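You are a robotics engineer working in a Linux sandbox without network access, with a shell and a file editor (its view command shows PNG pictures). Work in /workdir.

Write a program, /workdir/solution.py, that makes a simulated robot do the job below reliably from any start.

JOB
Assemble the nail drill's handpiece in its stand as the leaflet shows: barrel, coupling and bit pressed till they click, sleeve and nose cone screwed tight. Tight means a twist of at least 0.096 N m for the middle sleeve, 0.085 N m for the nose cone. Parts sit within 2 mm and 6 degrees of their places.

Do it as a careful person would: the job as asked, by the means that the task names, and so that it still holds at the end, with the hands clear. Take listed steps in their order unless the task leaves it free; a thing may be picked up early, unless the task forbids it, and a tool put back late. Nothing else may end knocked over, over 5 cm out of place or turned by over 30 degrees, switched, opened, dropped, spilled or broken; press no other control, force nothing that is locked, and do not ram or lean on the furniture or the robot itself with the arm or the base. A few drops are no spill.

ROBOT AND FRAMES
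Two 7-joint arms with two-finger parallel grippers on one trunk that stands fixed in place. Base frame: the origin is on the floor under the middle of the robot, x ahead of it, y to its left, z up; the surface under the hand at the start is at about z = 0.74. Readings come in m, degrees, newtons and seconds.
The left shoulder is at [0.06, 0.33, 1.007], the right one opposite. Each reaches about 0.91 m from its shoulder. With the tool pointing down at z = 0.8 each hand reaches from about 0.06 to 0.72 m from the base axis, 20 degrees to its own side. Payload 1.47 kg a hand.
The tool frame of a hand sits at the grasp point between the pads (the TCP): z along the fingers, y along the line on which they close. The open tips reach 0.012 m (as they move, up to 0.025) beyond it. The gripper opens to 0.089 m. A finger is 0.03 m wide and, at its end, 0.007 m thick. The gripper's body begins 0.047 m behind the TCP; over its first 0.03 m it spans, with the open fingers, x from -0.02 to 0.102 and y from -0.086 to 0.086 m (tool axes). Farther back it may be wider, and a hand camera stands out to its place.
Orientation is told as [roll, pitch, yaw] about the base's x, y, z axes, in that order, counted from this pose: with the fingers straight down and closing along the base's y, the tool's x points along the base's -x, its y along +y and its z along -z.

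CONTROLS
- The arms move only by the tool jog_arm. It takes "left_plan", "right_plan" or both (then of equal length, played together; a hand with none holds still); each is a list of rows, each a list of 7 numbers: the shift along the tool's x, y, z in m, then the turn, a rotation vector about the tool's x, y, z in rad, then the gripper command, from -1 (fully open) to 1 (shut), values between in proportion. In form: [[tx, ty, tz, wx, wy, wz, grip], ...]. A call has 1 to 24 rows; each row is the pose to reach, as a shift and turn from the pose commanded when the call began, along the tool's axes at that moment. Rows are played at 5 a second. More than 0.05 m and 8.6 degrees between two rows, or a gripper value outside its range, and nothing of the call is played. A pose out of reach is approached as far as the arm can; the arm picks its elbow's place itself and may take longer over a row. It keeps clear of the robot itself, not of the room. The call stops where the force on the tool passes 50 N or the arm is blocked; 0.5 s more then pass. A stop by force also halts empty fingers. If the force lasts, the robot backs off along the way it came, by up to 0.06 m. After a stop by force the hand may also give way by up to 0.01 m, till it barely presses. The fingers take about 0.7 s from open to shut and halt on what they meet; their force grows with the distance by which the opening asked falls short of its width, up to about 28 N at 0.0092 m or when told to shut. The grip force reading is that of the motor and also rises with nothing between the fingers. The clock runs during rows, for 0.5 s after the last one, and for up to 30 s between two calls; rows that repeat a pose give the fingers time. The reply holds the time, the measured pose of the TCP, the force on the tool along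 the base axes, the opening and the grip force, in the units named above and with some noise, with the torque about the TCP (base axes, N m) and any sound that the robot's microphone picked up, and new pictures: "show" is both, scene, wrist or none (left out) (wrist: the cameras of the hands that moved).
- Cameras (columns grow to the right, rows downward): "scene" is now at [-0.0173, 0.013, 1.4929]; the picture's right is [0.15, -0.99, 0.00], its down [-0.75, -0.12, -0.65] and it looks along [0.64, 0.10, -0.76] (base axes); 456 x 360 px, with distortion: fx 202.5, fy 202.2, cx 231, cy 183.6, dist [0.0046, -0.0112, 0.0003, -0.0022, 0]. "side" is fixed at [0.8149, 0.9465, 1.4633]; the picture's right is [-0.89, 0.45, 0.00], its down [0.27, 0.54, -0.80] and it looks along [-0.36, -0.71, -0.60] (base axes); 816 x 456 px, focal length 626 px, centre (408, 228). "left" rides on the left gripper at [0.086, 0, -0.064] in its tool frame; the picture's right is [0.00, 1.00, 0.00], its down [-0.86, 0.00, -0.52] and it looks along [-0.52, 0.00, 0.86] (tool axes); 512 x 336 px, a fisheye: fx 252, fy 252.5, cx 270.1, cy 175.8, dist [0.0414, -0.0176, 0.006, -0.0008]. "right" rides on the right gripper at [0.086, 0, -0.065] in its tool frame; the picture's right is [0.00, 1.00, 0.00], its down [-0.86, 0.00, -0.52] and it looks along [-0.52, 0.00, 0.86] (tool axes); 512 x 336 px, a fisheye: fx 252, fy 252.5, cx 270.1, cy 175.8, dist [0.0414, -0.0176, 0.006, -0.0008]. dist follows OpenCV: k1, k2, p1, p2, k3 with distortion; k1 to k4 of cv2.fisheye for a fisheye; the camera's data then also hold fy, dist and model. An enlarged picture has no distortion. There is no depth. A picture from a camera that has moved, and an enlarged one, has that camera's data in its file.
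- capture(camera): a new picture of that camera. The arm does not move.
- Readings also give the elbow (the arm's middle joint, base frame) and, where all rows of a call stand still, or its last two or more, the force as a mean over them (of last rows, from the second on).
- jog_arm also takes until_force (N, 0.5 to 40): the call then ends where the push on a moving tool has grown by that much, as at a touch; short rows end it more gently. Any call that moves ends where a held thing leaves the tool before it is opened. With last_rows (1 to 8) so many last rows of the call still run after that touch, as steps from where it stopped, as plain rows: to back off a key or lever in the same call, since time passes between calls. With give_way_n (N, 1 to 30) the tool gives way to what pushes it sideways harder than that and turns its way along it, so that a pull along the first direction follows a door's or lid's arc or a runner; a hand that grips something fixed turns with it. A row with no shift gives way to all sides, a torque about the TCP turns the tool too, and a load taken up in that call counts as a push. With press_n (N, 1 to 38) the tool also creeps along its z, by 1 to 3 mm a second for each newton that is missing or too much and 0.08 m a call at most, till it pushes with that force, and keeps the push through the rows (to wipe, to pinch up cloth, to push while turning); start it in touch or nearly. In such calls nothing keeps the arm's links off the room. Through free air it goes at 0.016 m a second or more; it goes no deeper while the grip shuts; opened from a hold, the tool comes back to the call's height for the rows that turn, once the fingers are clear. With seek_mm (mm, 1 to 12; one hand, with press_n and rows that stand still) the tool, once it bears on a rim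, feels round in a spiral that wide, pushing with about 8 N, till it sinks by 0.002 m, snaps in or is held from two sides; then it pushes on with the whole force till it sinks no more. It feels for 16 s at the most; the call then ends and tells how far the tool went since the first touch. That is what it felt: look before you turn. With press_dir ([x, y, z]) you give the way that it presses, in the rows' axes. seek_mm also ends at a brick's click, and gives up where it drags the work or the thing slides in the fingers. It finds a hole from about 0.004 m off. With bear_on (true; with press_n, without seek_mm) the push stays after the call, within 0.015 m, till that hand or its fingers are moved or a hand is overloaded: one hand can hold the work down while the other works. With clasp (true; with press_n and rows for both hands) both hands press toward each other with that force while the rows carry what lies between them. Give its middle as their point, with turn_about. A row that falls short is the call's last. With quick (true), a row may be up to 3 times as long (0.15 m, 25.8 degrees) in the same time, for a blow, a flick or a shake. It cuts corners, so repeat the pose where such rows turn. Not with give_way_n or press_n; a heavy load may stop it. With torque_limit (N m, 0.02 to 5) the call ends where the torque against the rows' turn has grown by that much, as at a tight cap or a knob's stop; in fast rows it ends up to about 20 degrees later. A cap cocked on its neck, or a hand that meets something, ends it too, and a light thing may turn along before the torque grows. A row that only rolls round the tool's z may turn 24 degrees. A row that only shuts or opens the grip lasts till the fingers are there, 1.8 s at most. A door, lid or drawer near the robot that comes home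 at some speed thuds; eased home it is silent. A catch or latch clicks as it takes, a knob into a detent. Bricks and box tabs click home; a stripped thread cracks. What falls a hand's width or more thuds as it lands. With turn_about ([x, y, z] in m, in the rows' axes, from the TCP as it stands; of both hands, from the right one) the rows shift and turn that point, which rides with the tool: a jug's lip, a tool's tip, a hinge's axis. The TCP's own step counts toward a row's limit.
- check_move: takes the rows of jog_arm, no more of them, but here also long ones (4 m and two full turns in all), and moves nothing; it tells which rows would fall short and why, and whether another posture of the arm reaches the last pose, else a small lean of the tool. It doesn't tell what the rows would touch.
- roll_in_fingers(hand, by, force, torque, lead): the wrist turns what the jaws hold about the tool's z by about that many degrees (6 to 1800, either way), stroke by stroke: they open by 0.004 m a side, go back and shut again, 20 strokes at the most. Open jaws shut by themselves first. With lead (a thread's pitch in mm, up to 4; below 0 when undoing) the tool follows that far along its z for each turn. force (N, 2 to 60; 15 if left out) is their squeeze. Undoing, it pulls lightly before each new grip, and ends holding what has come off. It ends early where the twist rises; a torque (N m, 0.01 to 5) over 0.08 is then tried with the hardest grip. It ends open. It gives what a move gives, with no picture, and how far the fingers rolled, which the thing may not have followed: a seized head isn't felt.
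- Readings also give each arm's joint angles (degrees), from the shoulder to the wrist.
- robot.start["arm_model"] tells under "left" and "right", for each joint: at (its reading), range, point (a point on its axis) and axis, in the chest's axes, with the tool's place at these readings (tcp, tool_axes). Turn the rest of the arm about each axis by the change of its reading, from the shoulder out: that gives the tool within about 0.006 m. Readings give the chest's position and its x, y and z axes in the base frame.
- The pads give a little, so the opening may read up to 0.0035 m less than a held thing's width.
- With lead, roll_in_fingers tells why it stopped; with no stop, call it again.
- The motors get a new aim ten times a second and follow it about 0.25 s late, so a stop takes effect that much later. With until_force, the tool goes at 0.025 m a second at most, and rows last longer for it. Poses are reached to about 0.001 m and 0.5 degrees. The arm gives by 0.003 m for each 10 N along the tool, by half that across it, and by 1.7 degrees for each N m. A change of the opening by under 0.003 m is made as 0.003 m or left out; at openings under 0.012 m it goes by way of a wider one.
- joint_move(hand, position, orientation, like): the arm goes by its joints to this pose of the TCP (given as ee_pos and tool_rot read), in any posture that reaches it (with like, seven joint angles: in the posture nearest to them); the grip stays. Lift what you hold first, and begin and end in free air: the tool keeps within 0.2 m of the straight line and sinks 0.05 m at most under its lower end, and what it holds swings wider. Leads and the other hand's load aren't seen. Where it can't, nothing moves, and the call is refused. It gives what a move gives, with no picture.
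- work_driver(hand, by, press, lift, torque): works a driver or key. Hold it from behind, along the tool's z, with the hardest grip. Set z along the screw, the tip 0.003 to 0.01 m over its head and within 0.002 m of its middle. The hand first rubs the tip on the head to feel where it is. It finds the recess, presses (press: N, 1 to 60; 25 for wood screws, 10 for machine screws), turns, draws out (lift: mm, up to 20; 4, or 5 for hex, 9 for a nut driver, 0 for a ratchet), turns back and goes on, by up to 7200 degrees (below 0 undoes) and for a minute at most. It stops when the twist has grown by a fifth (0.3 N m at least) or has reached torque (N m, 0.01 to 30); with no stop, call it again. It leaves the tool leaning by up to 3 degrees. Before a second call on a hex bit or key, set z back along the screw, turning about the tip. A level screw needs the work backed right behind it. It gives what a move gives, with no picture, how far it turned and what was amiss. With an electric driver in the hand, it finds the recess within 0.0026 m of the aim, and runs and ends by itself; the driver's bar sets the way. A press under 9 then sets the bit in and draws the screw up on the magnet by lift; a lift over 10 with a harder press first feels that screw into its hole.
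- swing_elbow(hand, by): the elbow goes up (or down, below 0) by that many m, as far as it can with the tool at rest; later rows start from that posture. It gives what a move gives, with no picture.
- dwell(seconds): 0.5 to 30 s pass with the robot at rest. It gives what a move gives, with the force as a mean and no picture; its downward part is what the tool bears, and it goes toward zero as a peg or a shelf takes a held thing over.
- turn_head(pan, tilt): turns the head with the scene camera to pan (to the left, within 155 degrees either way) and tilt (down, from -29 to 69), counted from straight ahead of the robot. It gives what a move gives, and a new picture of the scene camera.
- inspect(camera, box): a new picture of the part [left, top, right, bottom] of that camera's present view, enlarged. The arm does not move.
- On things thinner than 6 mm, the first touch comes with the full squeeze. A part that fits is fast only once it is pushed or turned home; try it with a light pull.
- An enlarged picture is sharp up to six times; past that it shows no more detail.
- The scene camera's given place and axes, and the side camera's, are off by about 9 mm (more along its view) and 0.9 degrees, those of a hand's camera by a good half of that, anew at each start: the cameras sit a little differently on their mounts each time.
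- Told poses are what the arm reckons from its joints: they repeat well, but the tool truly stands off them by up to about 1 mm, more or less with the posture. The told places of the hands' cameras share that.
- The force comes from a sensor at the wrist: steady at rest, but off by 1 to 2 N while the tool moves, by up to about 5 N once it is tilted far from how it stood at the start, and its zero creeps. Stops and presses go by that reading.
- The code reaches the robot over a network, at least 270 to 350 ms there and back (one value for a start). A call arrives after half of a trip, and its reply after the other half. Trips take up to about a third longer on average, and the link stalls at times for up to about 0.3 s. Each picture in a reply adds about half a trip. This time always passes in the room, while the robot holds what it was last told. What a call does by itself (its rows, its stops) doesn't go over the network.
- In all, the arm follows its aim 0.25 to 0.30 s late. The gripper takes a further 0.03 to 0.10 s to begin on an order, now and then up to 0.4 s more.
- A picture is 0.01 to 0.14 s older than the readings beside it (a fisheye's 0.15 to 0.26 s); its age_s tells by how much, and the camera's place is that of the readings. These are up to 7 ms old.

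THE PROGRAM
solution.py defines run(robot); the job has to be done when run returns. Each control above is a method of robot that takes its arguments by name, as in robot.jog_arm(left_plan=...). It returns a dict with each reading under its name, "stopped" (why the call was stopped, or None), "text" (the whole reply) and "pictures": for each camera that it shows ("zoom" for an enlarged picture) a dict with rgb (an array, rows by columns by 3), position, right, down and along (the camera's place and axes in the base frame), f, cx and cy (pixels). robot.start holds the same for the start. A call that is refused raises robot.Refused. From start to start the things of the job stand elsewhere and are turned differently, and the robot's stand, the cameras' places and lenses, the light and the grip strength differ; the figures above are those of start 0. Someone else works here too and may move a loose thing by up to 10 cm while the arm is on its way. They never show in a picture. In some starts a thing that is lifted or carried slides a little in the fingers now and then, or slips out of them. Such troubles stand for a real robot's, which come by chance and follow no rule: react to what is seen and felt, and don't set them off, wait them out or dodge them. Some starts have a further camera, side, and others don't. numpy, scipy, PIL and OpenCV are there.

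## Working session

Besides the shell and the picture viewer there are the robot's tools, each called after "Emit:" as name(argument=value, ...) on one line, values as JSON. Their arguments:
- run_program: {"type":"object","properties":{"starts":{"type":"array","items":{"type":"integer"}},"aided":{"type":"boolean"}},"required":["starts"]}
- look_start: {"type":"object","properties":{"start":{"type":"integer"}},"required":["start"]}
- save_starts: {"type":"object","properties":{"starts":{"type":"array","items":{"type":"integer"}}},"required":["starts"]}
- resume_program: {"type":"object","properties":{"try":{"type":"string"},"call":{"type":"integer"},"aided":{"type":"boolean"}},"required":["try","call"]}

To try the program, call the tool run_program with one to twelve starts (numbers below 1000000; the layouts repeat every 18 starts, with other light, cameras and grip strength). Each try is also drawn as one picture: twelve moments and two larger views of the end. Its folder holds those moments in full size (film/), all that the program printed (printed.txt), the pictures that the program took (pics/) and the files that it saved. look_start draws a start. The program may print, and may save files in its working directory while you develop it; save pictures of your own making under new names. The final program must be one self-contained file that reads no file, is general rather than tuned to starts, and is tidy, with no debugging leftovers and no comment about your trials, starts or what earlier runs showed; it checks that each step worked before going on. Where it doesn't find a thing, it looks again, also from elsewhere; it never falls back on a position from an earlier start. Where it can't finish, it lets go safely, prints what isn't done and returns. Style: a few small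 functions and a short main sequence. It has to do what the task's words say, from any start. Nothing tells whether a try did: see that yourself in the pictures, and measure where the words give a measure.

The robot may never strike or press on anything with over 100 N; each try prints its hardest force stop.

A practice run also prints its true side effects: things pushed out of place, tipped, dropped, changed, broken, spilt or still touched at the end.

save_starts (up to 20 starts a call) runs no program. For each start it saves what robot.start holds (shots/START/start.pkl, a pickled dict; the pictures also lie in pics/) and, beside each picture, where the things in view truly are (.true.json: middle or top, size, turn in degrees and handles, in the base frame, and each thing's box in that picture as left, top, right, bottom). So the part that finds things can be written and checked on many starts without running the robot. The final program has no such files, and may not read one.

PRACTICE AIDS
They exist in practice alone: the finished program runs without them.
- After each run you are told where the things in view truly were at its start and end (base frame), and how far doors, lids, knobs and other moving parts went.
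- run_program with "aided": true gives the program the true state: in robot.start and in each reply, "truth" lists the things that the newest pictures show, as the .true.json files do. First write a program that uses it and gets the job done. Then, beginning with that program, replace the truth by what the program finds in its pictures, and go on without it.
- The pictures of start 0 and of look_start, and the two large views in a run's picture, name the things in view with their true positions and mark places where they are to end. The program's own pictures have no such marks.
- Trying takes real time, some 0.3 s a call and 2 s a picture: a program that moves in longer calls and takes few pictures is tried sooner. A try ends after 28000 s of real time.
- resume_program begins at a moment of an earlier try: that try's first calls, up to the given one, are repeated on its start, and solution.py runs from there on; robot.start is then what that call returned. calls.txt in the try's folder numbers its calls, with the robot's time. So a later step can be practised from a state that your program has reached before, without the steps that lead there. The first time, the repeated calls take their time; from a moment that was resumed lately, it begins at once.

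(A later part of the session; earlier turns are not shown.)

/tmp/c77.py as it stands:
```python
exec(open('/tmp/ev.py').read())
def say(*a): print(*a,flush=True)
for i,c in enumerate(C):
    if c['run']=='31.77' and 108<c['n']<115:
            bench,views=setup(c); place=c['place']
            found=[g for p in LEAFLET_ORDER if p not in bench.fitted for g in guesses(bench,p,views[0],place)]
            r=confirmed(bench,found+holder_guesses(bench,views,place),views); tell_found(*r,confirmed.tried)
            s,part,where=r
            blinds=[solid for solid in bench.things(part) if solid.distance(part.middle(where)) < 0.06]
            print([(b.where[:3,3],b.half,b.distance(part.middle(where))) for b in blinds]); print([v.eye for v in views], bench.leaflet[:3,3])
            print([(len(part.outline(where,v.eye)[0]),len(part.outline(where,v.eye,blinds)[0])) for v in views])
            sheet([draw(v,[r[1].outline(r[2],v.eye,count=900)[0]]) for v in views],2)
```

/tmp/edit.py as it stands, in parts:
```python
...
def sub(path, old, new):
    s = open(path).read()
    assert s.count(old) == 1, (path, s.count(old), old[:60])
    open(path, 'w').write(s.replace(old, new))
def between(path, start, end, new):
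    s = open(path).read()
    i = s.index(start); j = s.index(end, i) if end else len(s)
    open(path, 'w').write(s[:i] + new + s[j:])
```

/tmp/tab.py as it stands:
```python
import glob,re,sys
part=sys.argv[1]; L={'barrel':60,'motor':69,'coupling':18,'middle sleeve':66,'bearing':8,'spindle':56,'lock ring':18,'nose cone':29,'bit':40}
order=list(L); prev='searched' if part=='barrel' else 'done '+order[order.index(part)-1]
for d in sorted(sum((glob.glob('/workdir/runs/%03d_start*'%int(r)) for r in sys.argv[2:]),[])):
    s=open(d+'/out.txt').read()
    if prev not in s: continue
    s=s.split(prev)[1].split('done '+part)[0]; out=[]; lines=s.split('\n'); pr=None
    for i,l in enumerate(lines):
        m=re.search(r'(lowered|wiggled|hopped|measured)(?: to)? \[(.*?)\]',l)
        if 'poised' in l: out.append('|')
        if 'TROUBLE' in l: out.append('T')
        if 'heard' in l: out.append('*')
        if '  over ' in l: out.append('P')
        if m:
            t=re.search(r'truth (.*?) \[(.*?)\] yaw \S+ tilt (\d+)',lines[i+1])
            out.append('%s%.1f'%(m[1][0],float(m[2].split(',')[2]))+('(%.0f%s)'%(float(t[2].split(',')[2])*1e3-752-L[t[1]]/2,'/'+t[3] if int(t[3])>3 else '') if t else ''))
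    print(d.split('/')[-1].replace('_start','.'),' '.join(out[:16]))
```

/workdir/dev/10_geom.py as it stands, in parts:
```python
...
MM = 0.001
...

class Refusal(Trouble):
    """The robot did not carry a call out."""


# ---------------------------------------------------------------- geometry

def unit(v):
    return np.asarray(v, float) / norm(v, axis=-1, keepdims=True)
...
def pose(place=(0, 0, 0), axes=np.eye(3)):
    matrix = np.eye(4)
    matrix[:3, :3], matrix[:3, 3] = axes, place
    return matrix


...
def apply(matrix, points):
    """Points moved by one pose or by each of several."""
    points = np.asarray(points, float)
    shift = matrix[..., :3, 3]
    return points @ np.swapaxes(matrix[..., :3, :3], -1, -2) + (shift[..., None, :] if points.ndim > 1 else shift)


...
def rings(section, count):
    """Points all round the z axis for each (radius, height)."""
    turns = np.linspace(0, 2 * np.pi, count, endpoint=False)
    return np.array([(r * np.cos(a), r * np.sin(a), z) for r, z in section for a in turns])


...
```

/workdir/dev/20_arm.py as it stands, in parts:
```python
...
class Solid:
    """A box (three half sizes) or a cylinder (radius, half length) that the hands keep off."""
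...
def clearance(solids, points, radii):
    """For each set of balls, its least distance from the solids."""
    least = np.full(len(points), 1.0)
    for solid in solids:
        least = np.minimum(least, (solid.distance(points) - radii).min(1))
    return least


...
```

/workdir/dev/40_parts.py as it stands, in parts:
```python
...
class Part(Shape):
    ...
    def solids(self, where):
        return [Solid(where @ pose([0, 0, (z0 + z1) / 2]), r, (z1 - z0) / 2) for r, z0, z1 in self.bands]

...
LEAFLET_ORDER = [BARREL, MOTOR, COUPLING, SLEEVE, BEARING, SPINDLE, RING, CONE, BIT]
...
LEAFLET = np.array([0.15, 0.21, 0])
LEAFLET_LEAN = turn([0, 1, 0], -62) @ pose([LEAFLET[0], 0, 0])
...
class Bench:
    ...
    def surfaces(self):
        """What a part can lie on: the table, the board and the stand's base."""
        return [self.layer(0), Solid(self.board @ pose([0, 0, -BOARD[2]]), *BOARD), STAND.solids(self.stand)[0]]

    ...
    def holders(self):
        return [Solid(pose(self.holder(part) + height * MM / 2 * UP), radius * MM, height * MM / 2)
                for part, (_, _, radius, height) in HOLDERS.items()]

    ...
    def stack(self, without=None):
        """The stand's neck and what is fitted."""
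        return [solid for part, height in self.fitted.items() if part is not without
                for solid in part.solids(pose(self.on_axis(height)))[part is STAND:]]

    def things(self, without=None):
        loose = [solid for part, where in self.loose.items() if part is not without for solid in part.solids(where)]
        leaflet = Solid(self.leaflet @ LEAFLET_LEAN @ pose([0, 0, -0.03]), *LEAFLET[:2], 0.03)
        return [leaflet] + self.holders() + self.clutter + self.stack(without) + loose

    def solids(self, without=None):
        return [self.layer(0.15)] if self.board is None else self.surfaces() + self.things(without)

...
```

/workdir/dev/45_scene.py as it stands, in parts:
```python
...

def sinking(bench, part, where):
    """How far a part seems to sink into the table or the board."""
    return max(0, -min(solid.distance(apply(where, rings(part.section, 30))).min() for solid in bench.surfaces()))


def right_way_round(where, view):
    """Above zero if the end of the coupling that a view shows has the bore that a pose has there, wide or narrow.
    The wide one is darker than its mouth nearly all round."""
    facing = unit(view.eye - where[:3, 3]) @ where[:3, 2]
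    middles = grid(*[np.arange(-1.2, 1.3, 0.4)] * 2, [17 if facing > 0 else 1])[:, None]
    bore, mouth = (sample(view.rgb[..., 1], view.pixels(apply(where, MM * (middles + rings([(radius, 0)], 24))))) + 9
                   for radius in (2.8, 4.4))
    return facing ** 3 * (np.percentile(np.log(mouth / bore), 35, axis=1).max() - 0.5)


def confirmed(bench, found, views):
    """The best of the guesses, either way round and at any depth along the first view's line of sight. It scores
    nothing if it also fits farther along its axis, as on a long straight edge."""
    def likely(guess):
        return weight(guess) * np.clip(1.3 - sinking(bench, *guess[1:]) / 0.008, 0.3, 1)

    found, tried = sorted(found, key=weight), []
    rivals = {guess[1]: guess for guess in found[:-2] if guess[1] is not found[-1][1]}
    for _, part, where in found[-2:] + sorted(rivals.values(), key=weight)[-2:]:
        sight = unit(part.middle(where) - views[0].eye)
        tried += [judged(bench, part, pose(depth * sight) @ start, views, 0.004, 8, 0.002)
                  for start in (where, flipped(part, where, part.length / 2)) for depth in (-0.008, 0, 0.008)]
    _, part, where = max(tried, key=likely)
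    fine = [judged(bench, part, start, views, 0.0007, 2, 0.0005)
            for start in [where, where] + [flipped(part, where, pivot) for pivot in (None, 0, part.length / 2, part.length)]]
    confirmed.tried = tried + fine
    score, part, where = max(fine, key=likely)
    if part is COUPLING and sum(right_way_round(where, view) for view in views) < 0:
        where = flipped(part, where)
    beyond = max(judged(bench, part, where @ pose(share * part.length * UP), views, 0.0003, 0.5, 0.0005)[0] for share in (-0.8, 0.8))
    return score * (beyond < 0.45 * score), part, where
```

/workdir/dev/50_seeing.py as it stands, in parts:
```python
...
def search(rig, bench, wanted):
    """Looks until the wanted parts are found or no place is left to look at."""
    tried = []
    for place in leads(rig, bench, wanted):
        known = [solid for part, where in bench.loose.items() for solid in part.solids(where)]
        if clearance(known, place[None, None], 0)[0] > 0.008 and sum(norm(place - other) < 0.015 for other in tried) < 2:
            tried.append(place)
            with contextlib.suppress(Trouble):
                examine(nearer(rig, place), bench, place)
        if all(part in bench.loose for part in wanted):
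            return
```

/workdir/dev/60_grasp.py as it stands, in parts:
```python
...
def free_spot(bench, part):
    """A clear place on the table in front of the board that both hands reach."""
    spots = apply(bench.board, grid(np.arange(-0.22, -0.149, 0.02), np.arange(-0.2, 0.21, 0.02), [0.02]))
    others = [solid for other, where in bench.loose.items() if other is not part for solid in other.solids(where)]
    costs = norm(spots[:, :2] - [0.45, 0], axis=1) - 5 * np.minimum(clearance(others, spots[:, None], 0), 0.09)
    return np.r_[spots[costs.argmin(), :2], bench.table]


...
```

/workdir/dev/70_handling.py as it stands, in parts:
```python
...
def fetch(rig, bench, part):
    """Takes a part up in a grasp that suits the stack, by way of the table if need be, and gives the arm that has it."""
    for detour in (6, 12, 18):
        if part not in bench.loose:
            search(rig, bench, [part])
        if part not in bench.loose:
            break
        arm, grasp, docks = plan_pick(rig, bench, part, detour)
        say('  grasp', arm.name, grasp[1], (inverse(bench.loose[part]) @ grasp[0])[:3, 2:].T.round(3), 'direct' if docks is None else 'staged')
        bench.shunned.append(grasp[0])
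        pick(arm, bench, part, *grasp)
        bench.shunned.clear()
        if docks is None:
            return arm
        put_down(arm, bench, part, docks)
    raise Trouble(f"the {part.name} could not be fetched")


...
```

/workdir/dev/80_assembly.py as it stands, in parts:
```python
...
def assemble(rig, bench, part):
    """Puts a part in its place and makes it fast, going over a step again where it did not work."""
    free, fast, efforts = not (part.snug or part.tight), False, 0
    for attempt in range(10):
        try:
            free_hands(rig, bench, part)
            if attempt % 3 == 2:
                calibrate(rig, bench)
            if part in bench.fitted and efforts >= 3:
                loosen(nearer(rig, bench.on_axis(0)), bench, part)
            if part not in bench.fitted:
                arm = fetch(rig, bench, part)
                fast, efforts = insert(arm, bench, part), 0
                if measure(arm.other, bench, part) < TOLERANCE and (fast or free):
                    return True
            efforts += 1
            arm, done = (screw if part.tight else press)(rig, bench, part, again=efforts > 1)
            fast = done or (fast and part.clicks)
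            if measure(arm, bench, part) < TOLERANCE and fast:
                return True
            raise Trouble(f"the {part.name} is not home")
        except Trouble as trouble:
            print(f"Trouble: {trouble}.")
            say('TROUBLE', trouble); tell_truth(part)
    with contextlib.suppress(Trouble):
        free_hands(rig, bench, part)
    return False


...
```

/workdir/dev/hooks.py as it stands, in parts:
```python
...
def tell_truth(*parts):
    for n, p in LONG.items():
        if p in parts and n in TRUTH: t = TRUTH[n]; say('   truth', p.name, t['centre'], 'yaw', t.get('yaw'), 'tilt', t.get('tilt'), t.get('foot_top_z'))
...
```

View /tmp/a.png

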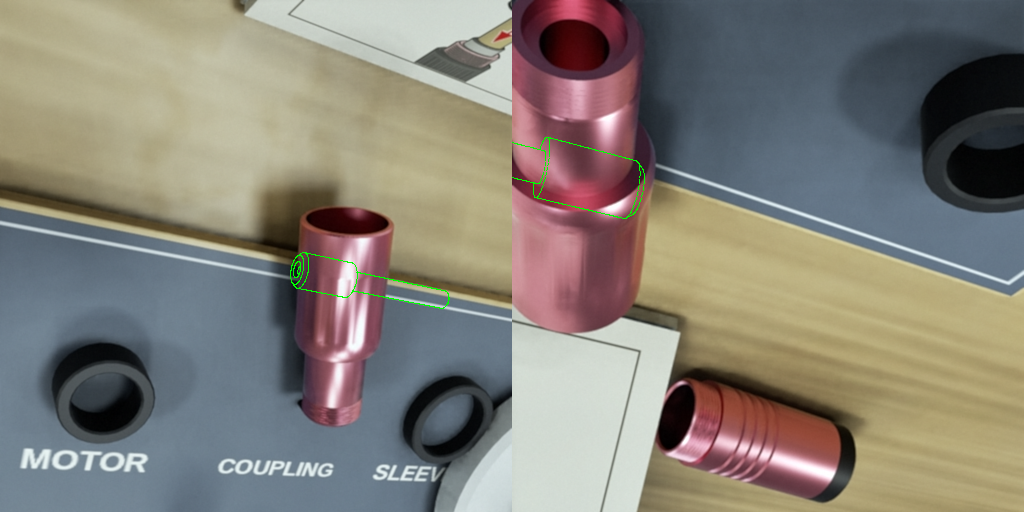

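```bash
cd /workdir && cat > /tmp/ed3.py <<'EOF'
exec(open('/tmp/edit.py').read())
p='/workdir/dev/10_geom.py'
sub(p,'''class Refusal(Trouble):
    """The robot did not carry a call out."""
''','''class Refusal(Trouble):
    """The robot did not carry a call out."""


class Missing(Trouble):
    """A part is nowhere to be seen."""
''')
p='/workdir/dev/40_parts.py'
between(p,'    def things(self','    def solids(self, without','''    def parts(self, without=None):
        return [solid for part, where in self.loose.items() if part is not without for solid in part.solids(where)]

    def things(self, without=None):
        leaflet = Solid(self.leaflet @ LEAFLET_LEAN @ pose([0, 0, -0.03]), *LEAFLET[:2], 0.03)
        return [leaflet] + self.holders() + self.clutter + self.stack(without) + self.parts(without)

''')
p='/workdir/dev/45_scene.py'
between(p,'def sinking(','def right_way_round','''def sinking(part, where, solids):
    """How far a part seems to sink into any of the solids."""
    return max(0, -clearance(solids, apply(where, rings(part.section, 30))[None], 0)[0])


''')
sub(p,'sinking(bench, *guess[1:])','sinking(*guess[1:], bench.surfaces())')
sub(p,'''    nothing if it also fits farther along its axis, as on a long straight edge."""''','''    nothing if it lies within another part, or if it also fits farther along its axis, as on a long straight edge."""''')
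sub(p,'return score * (beyond < 0.45 * score), part, where','return score * (beyond < 0.45 * score and sinking(part, where, bench.parts(without=part)) < 6 * MM), part, where')
p='/workdir/dev/50_seeing.py'
sub(p,'sinking(bench, part, where)','sinking(part, where, bench.surfaces())')
sub(p,'''        known = [solid for part, where in bench.loose.items() for solid in part.solids(where)]
        if clearance(known, place''','''        if clearance(bench.parts(), place''')
s=open(p).read()+'''

def find(rig, bench, part):
    """Looks for a part whose place is not known. If it is nowhere, it may have been taken for another one,
    so all are looked for afresh."""
    wanted = [part]
    for _ in range(3):
        if part not in bench.loose:
            search(rig, bench, wanted)
        if part in bench.loose:
            return
        wanted, bench.loose = [other for other in LEAFLET_ORDER if other not in bench.fitted], {}
    raise Missing(f"the {part.name} was not found")
'''
open(p,'w').write(s)
p='/workdir/dev/60_grasp.py'
sub(p,'''    others = [solid for other, where in bench.loose.items() if other is not part for solid in other.solids(where)]
''','')
sub(p,'clearance(others, spots','clearance(bench.parts(without=part), spots')
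p='/workdir/dev/70_handling.py'
sub(p,'''        if part not in bench.loose:
            search(rig, bench, [part])
        if part not in bench.loose:
            break
''','''        find(rig, bench, part)
''')
p='/workdir/dev/80_assembly.py'
sub(p,'''            say('TROUBLE', trouble); tell_truth(part)
''','''            say('TROUBLE', trouble); tell_truth(part)
            if isinstance(trouble, Missing):
                break
''')
EOF
python3 /tmp/ed3.py && ./full.sh && python3 /tmp/c77.py | head -1; cat mk.sh; cat dev/main.py; cat dev/s.sh
```

```text
    #126 found spindle 0.00 alt 0.15 flip 0.23 err 327.1 tilt 93/0 [0.69  0.159 0.755] [-0.01  1.   -0.07]
#!/bin/bash
cat "$@" > /workdir/solution.py

_run = run
def run(robot):
    START[0] = robot.start; note_truth(robot.start)
    try:
        _run(robot)
    except Exception:
        say(traceback.format_exc())
    save_log()
#!/bin/bash
# s.sh run : one line per start with its troubles
for d in runs/$(printf %03d $1)_start*; do
echo "${d##*/}: $(grep checkpoint $d/out.txt | tail -1 | sed 's/.*checkpoint//') | leant $(grep -c leant $d/out.txt) refused $(grep -c '!refused' $d/out.txt) thud $(grep -c 'thud' $d/out.txt) | $(grep 'TROUBLE\|Error' $d/out.txt | sed 's/.*TROUBLE //' | uniq -c | sed 's/^ *//' | cut -c1-60 | head -8 | tr '\n' ';')"
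done
Exception ignored on flushing sys.stdout:
BrokenPipeError: [Errno 32] Broken pipe
```

Emit:
run_program(starts=[90,91,92,93,94,95,96,98,99,101,105,107], aided=true)

```text
start 90: the program ran to its end; ended at 1734 s after 715 calls; force stops 1, the hardest at 50 N; side effects: none; picture: runs/032_start90/film.png
truly, at the start (base frame, m): handpiece stand middle [0.652, 0.15, 0.772], turned -90.0 degrees; drill motor middle [0.617, 0.354, 0.783], turned -39.0 degrees; ball bearing middle [0.692, 0.05, 0.76], turned -90.0 degrees; chuck spindle middle [0.692, -0.015, 0.777], turned -90.0 degrees; lock ring middle [0.735, -0.118, 0.758], turned -78.0 degrees; handpiece barrel middle [0.698, 0.413, 0.762], turned -119.0 degrees; shaft coupling middle [0.735, 0.124, 0.755], turned -99.0 degrees; middle sleeve middle [0.749, 0.228, 0.761], turned -5.0 degrees; nose cone middle [0.699, -0.158, 0.752], turned 168.0 degrees; carbide barrel bit middle [0.606, -0.05, 0.769], turned -90.0 degrees; pink t-shirt middle [0.749, -0.267, 0.784], its own corners (two of the hem, then the upper outer ends) [[0.655, -0.275, 0.743], [0.759, -0.249, 0.742], [0.668, -0.396, 0.752], [0.68, -0.208, 0.741]], the middle of its top edge [0.859, -0.299, 0.745], 12% lying open; handpiece lesson board middle [0.642, 0.15, 0.755], turned -90.0 degrees
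truly, at the end (base frame, m): handpiece stand middle [0.652, 0.15, 0.772], turned -90.0 degrees; drill motor middle [0.652, 0.15, 0.813], turned -109.0 degrees; ball bearing middle [0.652, 0.15, 0.886], turned -121.0 degrees; chuck spindle middle [0.652, 0.151, 0.879], turned -79.0 degrees; lock ring middle [0.653, 0.15, 0.868], turned -28.0 degrees; handpiece barrel middle [0.652, 0.15, 0.797], turned 99.0 degrees; shaft coupling middle [0.652, 0.15, 0.848], turned 102.0 degrees; middle sleeve middle [0.652, 0.15, 0.852], turned 37.0 degrees; nose cone middle [0.652, 0.15, 0.892], turned 171.0 degrees; carbide barrel bit middle [0.652, 0.151, 0.914], turned -98.0 degrees
Trouble: the middle sleeve is not where it was.
The handpiece is assembled.

start 91: the program ran to its end; ended at 1646 s after 649 calls; force stops 0; side effects: none; picture: runs/032_start91/film.png
truly, at the start (base frame, m): handpiece stand middle [0.663, -0.071, 0.772], turned 0.0 degrees; drill motor middle [0.687, 0.243, 0.774], turned 158.0 degrees; ball bearing middle [0.652, -0.153, 0.76], turned -90.0 degrees; chuck spindle middle [0.652, -0.218, 0.777], turned -90.0 degrees; lock ring middle [0.52, -0.078, 0.758], turned -144.0 degrees; handpiece barrel middle [0.638, 0.285, 0.753], turned 66.0 degrees; shaft coupling middle [0.73, 0.013, 0.746], turned 35.0 degrees; middle sleeve middle [0.609, 0.057, 0.763], turned -47.0 degrees; nose cone middle [0.435, -0.159, 0.751], turned -82.0 degrees; handpiece lesson board middle [0.603, -0.053, 0.755], turned -90.0 degrees
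truly, at the end (base frame, m): handpiece stand middle [0.663, -0.071, 0.772], turned 0.0 degrees; drill motor middle [0.663, -0.072, 0.814], turned 121.0 degrees; ball bearing middle [0.662, -0.072, 0.886], turned -83.0 degrees; chuck spindle middle [0.662, -0.072, 0.88], turned -41.0 degrees; lock ring middle [0.662, -0.072, 0.868], turned 45.0 degrees; handpiece barrel middle [0.663, -0.072, 0.797], turned 129.0 degrees; shaft coupling middle [0.663, -0.072, 0.848], turned -59.0 degrees; middle sleeve middle [0.663, -0.072, 0.852], turned -129.0 degrees; nose cone middle [0.662, -0.072, 0.892], turned -98.0 degrees; carbide barrel bit middle [0.662, -0.072, 0.915], turned 167.0 degrees; pink t-shirt middle [0.699, -0.467, 0.784], its own corners (two of the hem, then the upper outer ends) [[0.605, -0.475, 0.743], [0.709, -0.449, 0.742], [0.618, -0.596, 0.752], [0.63, -0.408, 0.741]], the middle of its top edge [0.809, -0.499, 0.745], 12% lying open
The handpiece is assembled.

start 92: the program ran to its end; ended at 1545 s after 627 calls; force stops 0; side effects: none; picture: runs/032_start92/film.png
truly, at the start (base frame, m): handpiece stand middle [0.602, 0.0, 0.772], turned -90.0 degrees; drill motor middle [0.619, 0.225, 0.783], turned -112.0 degrees; ball bearing middle [0.642, -0.1, 0.76], turned -90.0 degrees; chuck spindle middle [0.642, -0.165, 0.777], turned -90.0 degrees; lock ring middle [0.508, -0.165, 0.758], turned 18.0 degrees; handpiece barrel middle [0.631, 0.323, 0.753], turned -16.0 degrees; shaft coupling middle [0.705, 0.022, 0.749], turned 15.0 degrees; middle sleeve middle [0.71, 0.077, 0.753], turned 11.0 degrees; nose cone middle [0.51, -0.017, 0.763], turned 140.0 degrees; carbide barrel bit middle [0.556, -0.2, 0.769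], turned -90.0 degrees; handpiece lesson board middle [0.592, 0.0, 0.755], turned -90.0 degrees; pink t-shirt middle [0.699, -0.417, 0.784], its own corners (two of the hem, then the upper outer ends) [[0.605, -0.425, 0.743], [0.709, -0.399, 0.742], [0.618, -0.546, 0.752], [0.63, -0.358, 0.741]], the middle of its top edge [0.809, -0.449, 0.745], 12% lying open
truly, at the end (base frame, m): handpiece stand middle [0.602, 0.0, 0.772], turned -90.0 degrees; drill motor middle [0.602, 0.0, 0.813], turned 174.0 degrees; ball bearing middle [0.603, 0.0, 0.886], turned -75.0 degrees; chuck spindle middle [0.602, 0.0, 0.879], turned -57.0 degrees; lock ring middle [0.603, 0.0, 0.868], turned 44.0 degrees; handpiece barrel middle [0.602, 0.0, 0.797], turned 81.0 degrees; shaft coupling middle [0.602, 0.0, 0.848], turned 35.0 degrees; middle sleeve middle [0.602, 0.0, 0.852], turned 19.0 degrees; nose cone middle [0.603, 0.0, 0.892], turned 136.0 degrees; carbide barrel bit middle [0.602, 0.0, 0.914], turned 126.0 degrees; pink t-shirt middle [0.699, -0.417, 0.784], its own corners (two of the hem, then the upper outer ends) [[0.605, -0.425, 0.743], [0.709, -0.399, 0.742], [0.618, -0.546, 0.752], [0.63, -0.358, 0.741]], the middle of its top edge [0.809, -0.449, 0.745], 12% lying open
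The handpiece is assembled.

start 93: the program ran to its end; ended at 1465 s after 588 calls; force stops 0; side effects: none; picture: runs/032_start93/film.png
truly, at the start (base frame, m): handpiece stand middle [0.596, 0.09, 0.772], turned -17.0 degrees; drill motor middle [0.667, 0.329, 0.783], turned 143.0 degrees; ball bearing middle [0.642, -0.05, 0.76], turned -90.0 degrees; chuck spindle middle [0.642, -0.115, 0.777], turned -90.0 degrees; lock ring middle [0.583, -0.238, 0.754], turned 37.0 degrees; handpiece barrel middle [0.544, 0.398, 0.753], turned 150.0 degrees; shaft coupling middle [0.601, 0.273, 0.755], turned 90.0 degrees; middle sleeve middle [0.737, 0.113, 0.753], turned 14.0 degrees; nose cone middle [0.674, -0.182, 0.763], turned 34.0 degrees; carbide barrel bit middle [0.556, -0.15, 0.769], turned -90.0 degrees; handpiece lesson board middle [0.592, 0.05, 0.755], turned -90.0 degrees
truly, at the end (base frame, m): handpiece stand middle [0.596, 0.09, 0.772], turned -17.0 degrees; drill motor middle [0.596, 0.09, 0.814], turned 116.0 degrees; ball bearing middle [0.596, 0.089, 0.886], turned -74.0 degrees; chuck spindle middle [0.596, 0.089, 0.88], turned -68.0 degrees; lock ring middle [0.596, 0.089, 0.868], turned -174.0 degrees; handpiece barrel middle [0.596, 0.09, 0.797], turned 69.0 degrees; shaft coupling middle [0.596, 0.089, 0.848], turned 151.0 degrees; middle sleeve middle [0.596, 0.089, 0.852], turned -84.0 degrees; nose cone middle [0.596, 0.089, 0.892], turned 107.0 degrees; carbide barrel bit middle [0.595, 0.089, 0.914], turned -75.0 degrees; pink t-shirt middle [0.699, -0.367, 0.784], its own corners (two of the hem, then the upper outer ends) [[0.605, -0.375, 0.743], [0.709, -0.349, 0.742], [0.618, -0.496, 0.752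], [0.63, -0.308, 0.741]], the middle of its top edge [0.809, -0.399, 0.745], 12% lying open
The handpiece is assembled.

start 94: the program ran to its end; ended at 1559 s after 639 calls; force stops 0; side effects: none; picture: runs/032_start94/film.png
truly, at the start (base frame, m): handpiece stand middle [0.63, -0.005, 0.772], turned -14.0 degrees; drill motor middle [0.673, 0.331, 0.774], turned 31.0 degrees; ball bearing middle [0.642, -0.1, 0.76], turned -90.0 degrees; chuck spindle middle [0.642, -0.165, 0.777], turned -90.0 degrees; lock ring middle [0.62, -0.29, 0.754], turned 91.0 degrees; handpiece barrel middle [0.668, 0.277, 0.762], turned -139.0 degrees; shaft coupling middle [0.706, 0.19, 0.746], turned -162.0 degrees; middle sleeve middle [0.601, 0.224, 0.762], turned 150.0 degrees; nose cone middle [0.505, 0.035, 0.763], turned -122.0 degrees; handpiece lesson board middle [0.592, 0.0, 0.755], turned -90.0 degrees; pink t-shirt middle [0.699, -0.417, 0.784], its own corners (two of the hem, then the upper outer ends) [[0.605, -0.425, 0.743], [0.709, -0.399, 0.742], [0.618, -0.546, 0.752], [0.63, -0.358, 0.741]], the middle of its top edge [0.809, -0.449, 0.745], 12% lying open
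truly, at the end (base frame, m): handpiece stand middle [0.63, -0.005, 0.772], turned -14.0 degrees; drill motor middle [0.63, -0.005, 0.813], turned -46.0 degrees; ball bearing middle [0.629, -0.005, 0.886], turned -38.0 degrees; chuck spindle middle [0.629, -0.005, 0.879], turned -61.0 degrees; lock ring middle [0.63, -0.004, 0.868], turned -98.0 degrees; handpiece barrel middle [0.63, -0.005, 0.797], turned 107.0 degrees; shaft coupling middle [0.63, -0.005, 0.848], turned 32.0 degrees; middle sleeve middle [0.63, -0.005, 0.852], turned 162.0 degrees; nose cone middle [0.629, -0.005, 0.892], turned -126.0 degrees; carbide barrel bit middle [0.629, -0.004, 0.914], turned 117.0 degrees; pink t-shirt middle [0.699, -0.417, 0.784], its own corners (two of the hem, then the upper outer ends) [[0.605, -0.425, 0.743], [0.709, -0.399, 0.742], [0.618, -0.546, 0.752], [0.63, -0.358, 0.741]], the middle of its top edge [0.809, -0.449, 0.745], 12% lying open
Trouble: the fingers missed the coupling.
Trouble: a part slipped out of the fingers.
The handpiece is assembled.

start 95: the program ran to its end; ended at 1553 s after 621 calls; force stops 0; side effects: none; picture: runs/032_start95/film.png
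truly, at the start (base frame, m): handpiece stand middle [0.618, 0.033, 0.772], turned 17.0 degrees; drill motor middle [0.548, 0.19, 0.783], turned 145.0 degrees; ball bearing middle [0.643, -0.099, 0.76], turned -89.0 degrees; chuck spindle middle [0.643, -0.164, 0.777], turned -90.0 degrees; lock ring middle [0.639, -0.276, 0.758], turned 98.0 degrees; handpiece barrel middle [0.79, 0.264, 0.753], turned -10.0 degrees; shaft coupling middle [0.588, -0.075, 0.755], turned 174.0 degrees; middle sleeve middle [0.679, 0.172, 0.763], turned -73.0 degrees; nose cone middle [0.572, -0.169, 0.763], turned 165.0 degrees; carbide barrel bit middle [0.559, -0.199, 0.769], turned -89.0 degrees; pink t-shirt middle [0.699, -0.417, 0.784], its own corners (two of the hem, then the upper outer ends) [[0.605, -0.425, 0.743], [0.709, -0.399, 0.742], [0.618, -0.546, 0.752], [0.63, -0.358, 0.741]], the middle of its top edge [0.809, -0.449, 0.745], 12% lying open; handpiece lesson board middle [0.592, 0.001, 0.755], turned -90.0 degrees
truly, at the end (base frame, m): handpiece stand middle [0.617, 0.033, 0.772], turned 17.0 degrees; drill motor middle [0.618, 0.033, 0.813], turned 75.0 degrees; ball bearing middle [0.618, 0.033, 0.886], turned -62.0 degrees; chuck spindle middle [0.618, 0.033, 0.879], turned -76.0 degrees; lock ring middle [0.617, 0.033, 0.868], turned -135.0 degrees; handpiece barrel middle [0.617, 0.033, 0.797], turned 74.0 degrees; shaft coupling middle [0.618, 0.033, 0.848], turned 115.0 degrees; middle sleeve middle [0.618, 0.033, 0.852], turned -135.0 degrees; nose cone middle [0.618, 0.033, 0.892], turned -172.0 degrees; carbide barrel bit middle [0.618, 0.033, 0.914], turned -61.0 degrees; pink t-shirt middle [0.699, -0.417, 0.784], its own corners (two of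 the hem, then the upper outer ends) [[0.605, -0.425, 0.743], [0.709, -0.399, 0.742], [0.618, -0.546, 0.752], [0.63, -0.358, 0.741]], the middle of its top edge [0.809, -0.449, 0.745], 12% lying open
Trouble: a part slipped out of the fingers.
The handpiece is assembled.

start 96: the program ran to its end; ended at 1608 s after 644 calls; force stops 0; side effects: none; picture: runs/032_start96/film.png
truly, at the start (base frame, m): handpiece stand middle [0.602, 0.1, 0.772], turned -90.0 degrees; drill motor middle [0.685, 0.341, 0.783], turned -26.0 degrees; ball bearing middle [0.642, 0.0, 0.76], turned -90.0 degrees; chuck spindle middle [0.642, -0.065, 0.777], turned -90.0 degrees; lock ring middle [0.509, 0.005, 0.758], turned -91.0 degrees; handpiece barrel middle [0.597, 0.369, 0.762], turned 13.0 degrees; shaft coupling middle [0.715, 0.08, 0.746], turned 26.0 degrees; middle sleeve middle [0.716, 0.167, 0.754], turned 14.0 degrees; nose cone middle [0.726, -0.145, 0.751], turned -40.0 degrees; carbide barrel bit middle [0.556, -0.1, 0.769], turned -90.0 degrees; handpiece lesson board middle [0.592, 0.1, 0.755], turned -90.0 degrees; pink t-shirt middle [0.699, -0.317, 0.784], its own corners (two of the hem, then the upper outer ends) [[0.605, -0.325, 0.743], [0.709, -0.299, 0.742], [0.618, -0.446, 0.752], [0.63, -0.258, 0.741]], the middle of its top edge [0.809, -0.349, 0.745], 12% lying open
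truly, at the end (base frame, m): handpiece stand middle [0.602, 0.1, 0.772], turned -90.0 degrees; drill motor middle [0.602, 0.1, 0.813], turned -61.0 degrees; ball bearing middle [0.602, 0.1, 0.886], turned -76.0 degrees; chuck spindle middle [0.602, 0.1, 0.88], turned -107.0 degrees; lock ring middle [0.602, 0.1, 0.868], turned -102.0 degrees; handpiece barrel middle [0.602, 0.1, 0.797], turned 124.0 degrees; shaft coupling middle [0.602, 0.1, 0.848], turned 130.0 degrees; middle sleeve middle [0.602, 0.1, 0.852], turned 72.0 degrees; nose cone middle [0.602, 0.1, 0.892], turned 139.0 degrees; carbide barrel bit middle [0.602, 0.1, 0.915], turned -63.0 degrees; pink t-shirt middle [0.699, -0.317, 0.784], its own corners (two of the hem, then the upper outer ends) [[0.605, -0.325, 0.743], [0.709, -0.299, 0.742], [0.618, -0.446, 0.752], [0.63, -0.258, 0.741]], the middle of its top edge [0.809, -0.349, 0.745], 12% lying open
The handpiece is assembled.

start 98: the program ran to its end; ended at 1466 s after 617 calls; force stops 0; side effects: none; picture: runs/032_start98/film.png
truly, at the start (base frame, m): handpiece stand middle [0.652, 0.05, 0.772], turned -90.0 degrees; drill motor middle [0.769, 0.372, 0.774], turned -132.0 degrees; ball bearing middle [0.692, -0.05, 0.76], turned -90.0 degrees; chuck spindle middle [0.692, -0.115, 0.777], turned -90.0 degrees; lock ring middle [0.591, -0.098, 0.758], turned 143.0 degrees; handpiece barrel middle [0.637, 0.328, 0.762], turned -111.0 degrees; shaft coupling middle [0.649, -0.055, 0.755], turned -65.0 degrees; middle sleeve middle [0.649, 0.17, 0.763], turned -39.0 degrees; nose cone middle [0.608, -0.043, 0.763], turned 113.0 degrees; carbide barrel bit middle [0.606, -0.15, 0.769], turned -90.0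 degrees; handpiece lesson board middle [0.642, 0.05, 0.755], turned -90.0 degrees
truly, at the end (base frame, m): handpiece stand middle [0.652, 0.05, 0.772], turned -90.0 degrees; drill motor middle [0.652, 0.05, 0.813], turned 146.0 degrees; ball bearing middle [0.653, 0.051, 0.886], turned -61.0 degrees; chuck spindle middle [0.652, 0.051, 0.88], turned -44.0 degrees; lock ring middle [0.653, 0.05, 0.868], turned 78.0 degrees; handpiece barrel middle [0.652, 0.05, 0.797], turned 86.0 degrees; shaft coupling middle [0.653, 0.05, 0.848], turned 90.0 degrees; middle sleeve middle [0.652, 0.05, 0.852], turned -158.0 degrees; nose cone middle [0.653, 0.05, 0.892], turned 127.0 degrees; carbide barrel bit middle [0.652, 0.051, 0.914], turned -104.0 degrees
The handpiece is assembled.

start 99: the program ran to its end; ended at 1863 s after 787 calls; force stops 0; side effects: none; picture: runs/032_start99/film.png
truly, at the start (base frame, m): handpiece stand middle [0.608, 0.002, 0.772], turned -89.0 degrees; drill motor middle [0.613, 0.349, 0.774], turned -151.0 degrees; ball bearing middle [0.649, -0.098, 0.76], turned -89.0 degrees; chuck spindle middle [0.649, -0.163, 0.777], turned -89.0 degrees; lock ring middle [0.52, -0.095, 0.758], turned -14.0 degrees; handpiece barrel middle [0.54, 0.2, 0.762], turned 96.0 degrees; shaft coupling middle [0.622, 0.139, 0.755], turned -138.0 degrees; middle sleeve middle [0.683, 0.168, 0.763], turned -79.0 degrees; nose cone middle [0.533, -0.178, 0.763], turned -166.0 degrees; carbide barrel bit middle [0.564, -0.199, 0.769], turned -89.0 degrees; handpiece lesson board middle [0.598, 0.002, 0.755], turned -89.0 degrees
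truly, at the end (base frame, m): handpiece stand middle [0.608, 0.002, 0.772], turned -90.0 degrees; drill motor middle [0.608, 0.001, 0.813], turned 139.0 degrees; ball bearing middle [0.607, 0.001, 0.886], turned -78.0 degrees; chuck spindle middle [0.607, 0.0, 0.879], turned -85.0 degrees; lock ring middle [0.607, 0.001, 0.868], turned -11.0 degrees; handpiece barrel middle [0.608, 0.001, 0.797], turned 171.0 degrees; shaft coupling middle [0.608, 0.001, 0.848], turned 100.0 degrees; middle sleeve middle [0.607, 0.001, 0.852], turned 109.0 degrees; nose cone middle [0.607, 0.001, 0.892], turned -151.0 degrees; carbide barrel bit middle [0.607, 0.0, 0.914], turned -176.0 degrees; pink t-shirt middle [0.699, -0.417, 0.784], its own corners (two of the hem, then the upper outer ends) [[0.605, -0.425, 0.743], [0.709, -0.399, 0.742], [0.618, -0.546, 0.752], [0.63, -0.358, 0.741]], the middle of its top edge [0.809, -0.449, 0.745], 12% lying open
Trouble: the nose cone does not go in.
The handpiece is assembled.

start 101: the program ran to its end; ended at 1533 s after 616 calls; force stops 0; side effects: none; picture: runs/032_start101/film.png
truly, at the start (base frame, m): handpiece stand middle [0.634, -0.057, 0.772], turned -115.0 degrees; drill motor middle [0.596, 0.269, 0.774], turned 41.0 degrees; ball bearing middle [0.642, -0.15, 0.76], turned -90.0 degrees; chuck spindle middle [0.642, -0.215, 0.777], turned -90.0 degrees; lock ring middle [0.634, -0.317, 0.758], turned 20.0 degrees; handpiece barrel middle [0.764, 0.16, 0.753], turned 141.0 degrees; shaft coupling middle [0.71, 0.076, 0.746], turned -142.0 degrees; middle sleeve middle [0.597, 0.101, 0.763], turned 162.0 degrees; nose cone middle [0.528, -0.234, 0.763], turned 95.0 degrees; carbide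 barrel bit middle [0.556, -0.25, 0.769], turned -90.0 degrees; pink t-shirt middle [0.699, -0.467, 0.784], its own corners (two of the hem, then the upper outer ends) [[0.605, -0.475, 0.743], [0.709, -0.449, 0.742], [0.618, -0.596, 0.752], [0.63, -0.408, 0.741]], the middle of its top edge [0.809, -0.499, 0.745], 12% lying open; handpiece lesson board middle [0.592, -0.05, 0.755], turned -90.0 degrees
truly, at the end (base frame, m): handpiece stand middle [0.634, -0.057, 0.772], turned -115.0 degrees; drill motor middle [0.634, -0.057, 0.813], turned 11.0 degrees; ball bearing middle [0.634, -0.057, 0.886], turned -79.0 degrees; chuck spindle middle [0.634, -0.057, 0.88], turned -72.0 degrees; lock ring middle [0.634, -0.057, 0.868], turned 4.0 degrees; handpiece barrel middle [0.634, -0.057, 0.797], turned -168.0 degrees; shaft coupling middle [0.634, -0.057, 0.848], turned 142.0 degrees; middle sleeve middle [0.634, -0.057, 0.852], turned 0.0 degrees; nose cone middle [0.635, -0.057, 0.892], turned 15.0 degrees; carbide barrel bit middle [0.634, -0.057, 0.914], turned 134.0 degrees; pink t-shirt middle [0.699, -0.467, 0.784], its own corners (two of the hem, then the upper outer ends) [[0.605, -0.475, 0.743], [0.709, -0.449, 0.742], [0.618, -0.596, 0.752], [0.63, -0.408, 0.741]], the middle of its top edge [0.809, -0.499, 0.745], 12% lying open
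Trouble: a part slipped out of the fingers.
The handpiece is assembled.

start 105: the program ran to its end; ended at 1934 s after 820 calls; force stops 0; side effects: none; picture: runs/032_start105/film.png
truly, at the start (base frame, m): handpiece stand middle [0.598, 0.012, 0.772], turned -90.0 degrees; drill motor middle [0.616, 0.284, 0.783], turned -46.0 degrees; ball bearing middle [0.638, -0.087, 0.76], turned -90.0 degrees; chuck spindle middle [0.638, -0.152, 0.777], turned -90.0 degrees; lock ring middle [0.537, -0.088, 0.758], turned 148.0 degrees; handpiece barrel middle [0.735, 0.268, 0.753], turned 176.0 degrees; shaft coupling middle [0.675, -0.011, 0.755], turned -158.0 degrees; middle sleeve middle [0.724, 0.127, 0.754], turned -145.0 degrees; nose cone middle [0.521, 0.178, 0.763], turned -162.0 degrees; carbide barrel bit middle [0.552, -0.188, 0.769], turned -90.0 degrees; handpiece lesson board middle [0.588, 0.012, 0.755], turned -90.0 degrees
truly, at the end (base frame, m): handpiece stand middle [0.597, 0.012, 0.772], turned -90.0 degrees; drill motor middle [0.598, 0.012, 0.813], turned -111.0 degrees; ball bearing middle [0.598, 0.012, 0.886], turned -54.0 degrees; chuck spindle middle [0.598, 0.012, 0.879], turned -73.0 degrees; lock ring middle [0.598, 0.012, 0.868], turned 137.0 degrees; handpiece barrel middle [0.598, 0.012, 0.797], turned -59.0 degrees; shaft coupling middle [0.598, 0.012, 0.848], turned 82.0 degrees; middle sleeve middle [0.598, 0.012, 0.852], turned -142.0 degrees; nose cone middle [0.598, 0.012, 0.892], turned -40.0 degrees; carbide barrel bit middle [0.598, 0.012, 0.914], turned 169.0 degrees; pink t-shirt middle [0.699, -0.417, 0.784], its own corners (two of the hem, then the upper outer ends) [[0.605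, -0.425, 0.743], [0.709, -0.399, 0.742], [0.618, -0.546, 0.752], [0.63, -0.358, 0.741]], the middle of its top edge [0.809, -0.449, 0.745], 12% lying open
Trouble: the coupling is upside down.
Trouble: the bearing sits askew.
Trouble: the nose cone does not go in.
The handpiece is assembled.

start 107: the program ran to its end; ended at 1540 s after 607 calls; force stops 0; side effects: none; picture: runs/032_start107/film.png
truly, at the start (base frame, m): handpiece stand middle [0.671, -0.001, 0.772], turned -90.0 degrees; drill motor middle [0.752, 0.292, 0.774], turned 107.0 degrees; ball bearing middle [0.711, -0.101, 0.76], turned -90.0 degrees; chuck spindle middle [0.711, -0.166, 0.777], turned -90.0 degrees; lock ring middle [0.578, -0.028, 0.758], turned -1.0 degrees; handpiece barrel middle [0.63, 0.242, 0.762], turned -76.0 degrees; shaft coupling middle [0.661, 0.079, 0.755], turned -48.0 degrees; middle sleeve middle [0.674, 0.123, 0.763], turned -88.0 degrees; nose cone middle [0.582, -0.075, 0.763], turned 162.0 degrees; carbide barrel bit middle [0.625, -0.201, 0.769], turned -90.0 degrees; handpiece lesson board middle [0.661, -0.001, 0.755], turned -90.0 degrees
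truly, at the end (base frame, m): handpiece stand middle [0.671, -0.001, 0.772], turned -90.0 degrees; drill motor middle [0.671, -0.001, 0.813], turned 27.0 degrees; ball bearing middle [0.671, -0.001, 0.886], turned -77.0 degrees; chuck spindle middle [0.671, -0.001, 0.88], turned -66.0 degrees; lock ring middle [0.672, -0.001, 0.868], turned 4.0 degrees; handpiece barrel middle [0.671, -0.001, 0.797], turned 111.0 degrees; shaft coupling middle [0.671, -0.001, 0.848], turned 80.0 degrees; middle sleeve middle [0.671, -0.001, 0.852], turned 154.0 degrees; nose cone middle [0.671, -0.001, 0.892], turned -176.0 degrees; carbide barrel bit middle [0.671, -0.001, 0.914], turned 160.0 degrees
The handpiece is assembled.
```

```bash
cd /workdir; mkdir -p old/dev_032 && cp dev/*.py old/dev_032/; dev/s.sh 32; python3 /tmp/tab.py "nose cone" 31 32 | cut -c1-200; python3 /tmp/tab.py "coupling" 32 | cut -c1-200;  python3 /tmp/tab.py "bearing" 32 | cut -c1-200
```

```text
032_start101:  612 done bit t 1522.7 | leant 0 refused 1 thud 0 | 1 a part slipped out of the fingers;
032_start105:  817 done bit t 1923.2 | leant 0 refused 0 thud 0 | 1 the coupling is upside down;1 the bearing sits askew;1 the nose cone does not go in;
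032_start107:  603 done bit t 1526.6 | leant 0 refused 0 thud 0 | 
032_start90:  711 done bit t 1720.5 | leant 0 refused 0 thud 0 | 1 the middle sleeve is not where it was;
032_start91:  645 done bit t 1632.6 | leant 0 refused 0 thud 0 | 
032_start92:  624 done bit t 1533.7 | leant 0 refused 0 thud 0 | 
032_start93:  583 done bit t 1451.2 | leant 0 refused 1 thud 0 | 
032_start94:  636 done bit t 1553.3 | leant 0 refused 1 thud 0 | 1 the fingers missed the coupling;1 a part slipped out of the fingers;
032_start95:  616 done bit t 1539.7 | leant 0 refused 1 thud 0 | 1 a part slipped out of the fingers;
032_start96:  640 done bit t 1594.8 | leant 0 refused 1 thud 0 | 
032_start98:  612 done bit t 1451.8 | leant 0 refused 1 thud 0 | 
032_start99:  782 done bit t 1850.0 | leant 0 refused 1 thud 0 | 1 the nose cone does not go in;
031.73 | l141.7(142) w132.3(132) | l142.4(142) w142.3(142) | l133.1(132) w129.3(130) m129.2(130) P m125.2(126)
031.74 | l129.4(130) m129.2(130) P m125.5(126)
031.76 | l129.8(130) m128.8(130) P m125.4(126)
031.77 | l128.6(130) m129.0(130) P m125.4(126)
031.79 | l142.0(142) w129.6(130) m128.9(130) P m125.1(126)
031.82 | l141.5(142) w129.5(130) m129.4(130) P m125.1(126)
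031.83 | l130.6(130) m129.1(130) P m125.3(126)
031.84 | l130.2(130) m129.4(130) P m125.5(126)
031.85 | l141.1(142) w129.2(130) m129.2(130) P m125.9(126)
031.86 | l129.2(130) m129.6(130) P m125.5(126)
031.88 | l141.6(142) w136.5(136) | l129.4(130) m128.5(130) P m125.1(126)
032.101 | l129.3(130) m129.1(130) P m125.0(126)
032.105 | l147.3(148) w147.2(148) | l142.0(142) w142.0(142) | l142.2(142) w142.2(142) | l147.3(148) w147.2(148) | l146.8(148) w146.7(148) T
032.107 | l129.4(130) m129.1(130) P m125.8(126)
032.90 | l142.4(142) w142.2(142) | l147.7(148) w147.7(148) | l142.8(142) w142.9(142) | l129.8(130) m128.0(130) P m125.6(126)
032.91 | l129.2(130) m129.0(130) P m125.2(126)
032.92 | l141.5(142) w129.0(130) m129.1(130) P m125.4(126)
032.93 | l142.0(142) w129.5(130) m128.8(130) P m125.4(126)
032.94 | l129.3(130) m129.5(130) P m125.2(126)
032.95 | l147.1(148) w147.0(148) | l140.6(140) w129.2(130) m128.3(130) P m125.0(126)
032.96 | l129.1(130) m129.2(130) P m124.7(126)
032.98 | l130.8(130) m129.4(130) P m125.0(126)
032.99 | l141.9(142) w141.8(142) | l141.6(142) w132.2(132) | l147.1(148/4) w133.4(134) | l142.0(142) w141.8(142) | l133.1(134) w133.3(134) T
032.101 | l94.5(94) w94.3(94) l91.5(91) m91.5(92) P * m86.6(87)
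032.105 | l89.4(90/179) T | l93.2(93) w93.1(93) l91.3(91) m91.2(91) P * m86.7(87)
032.107 | l94.0(94) w93.9(94) l92.9(93) l92.7(93) l93.0(93) m95.0(95) P * m86.5(86)
032.90 | l94.0(94) w94.0(94) l92.9(93) m92.9(93) P * m86.8(87)
032.91 | l93.0(93) l92.5(93) l92.0(92) m91.8(94) P * m86.7(86)
032.92 | l94.3(94) w94.2(94) l93.2(93) l92.9(93) l92.8(93) m91.2(92) m91.8(92) P * m86.2(86)
032.93 | l92.8(94) l91.5(93) l92.6(93) m93.1(93) P * m86.2(87)
032.94 T | l93.2(94) w93.0(94) l92.0(93) l93.1(93) l92.8(93) m95.3(95) P * m86.8(86)
032.95 | l94.2(95) w93.3(94) l91.4(92) m92.3(92) P * m86.5(87)
032.96 | l92.8(93) l91.3(92) m91.8(92) P * m84.8(87)
032.98 | l93.2(94) w93.1(94) l91.1(92) m91.8(92) P * m85.9(87)
032.99 | l92.7(93) l91.6(92) m92.1(92) P * m86.4(87)
032.101 | l132.8(133) w132.6(132) l131.8(132) m132.2(132) P m130.0(130)
032.105 | l133.0(133) w132.9(133) l131.9(133/4) m131.2(132/11) m135.3(132/11) P T | l131.3(131) l130.6(131) m130.2(130) P m130.0(130)
032.107 | l129.7(130) l129.4(130) m130.2(130) P m130.1(130)
032.90 | l132.0(132) w131.9(132) l131.8(132) m132.3(132) P m130.1(130)
032.91 | l132.5(133) w132.4(132) l132.0(132) m132.7(132) P m130.0(130)
032.92 | l132.7(133) w132.5(132) l132.0(132) m132.3(132) P m129.8(130)
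032.93 | l132.5(133) w132.4(132) l132.0(132) m132.1(132) P m130.0(130)
032.94 | l132.9(133) w132.4(133) l131.8(132) m132.5(132) P m129.8(130)
032.95 | l130.3(130) l130.1(130) m130.1(130) P m130.0(130)
032.96 | l131.8(132) w131.7(132) l130.4(131/7) m131.8(132/8) P m129.8(130)
032.98 | l131.7(132/4) l131.4(132/4) m132.2(132/4) P m130.0(130)
032.99 | l132.4(133) w132.3(133) l131.2(132) m132.1(132) P m129.8(130)
```

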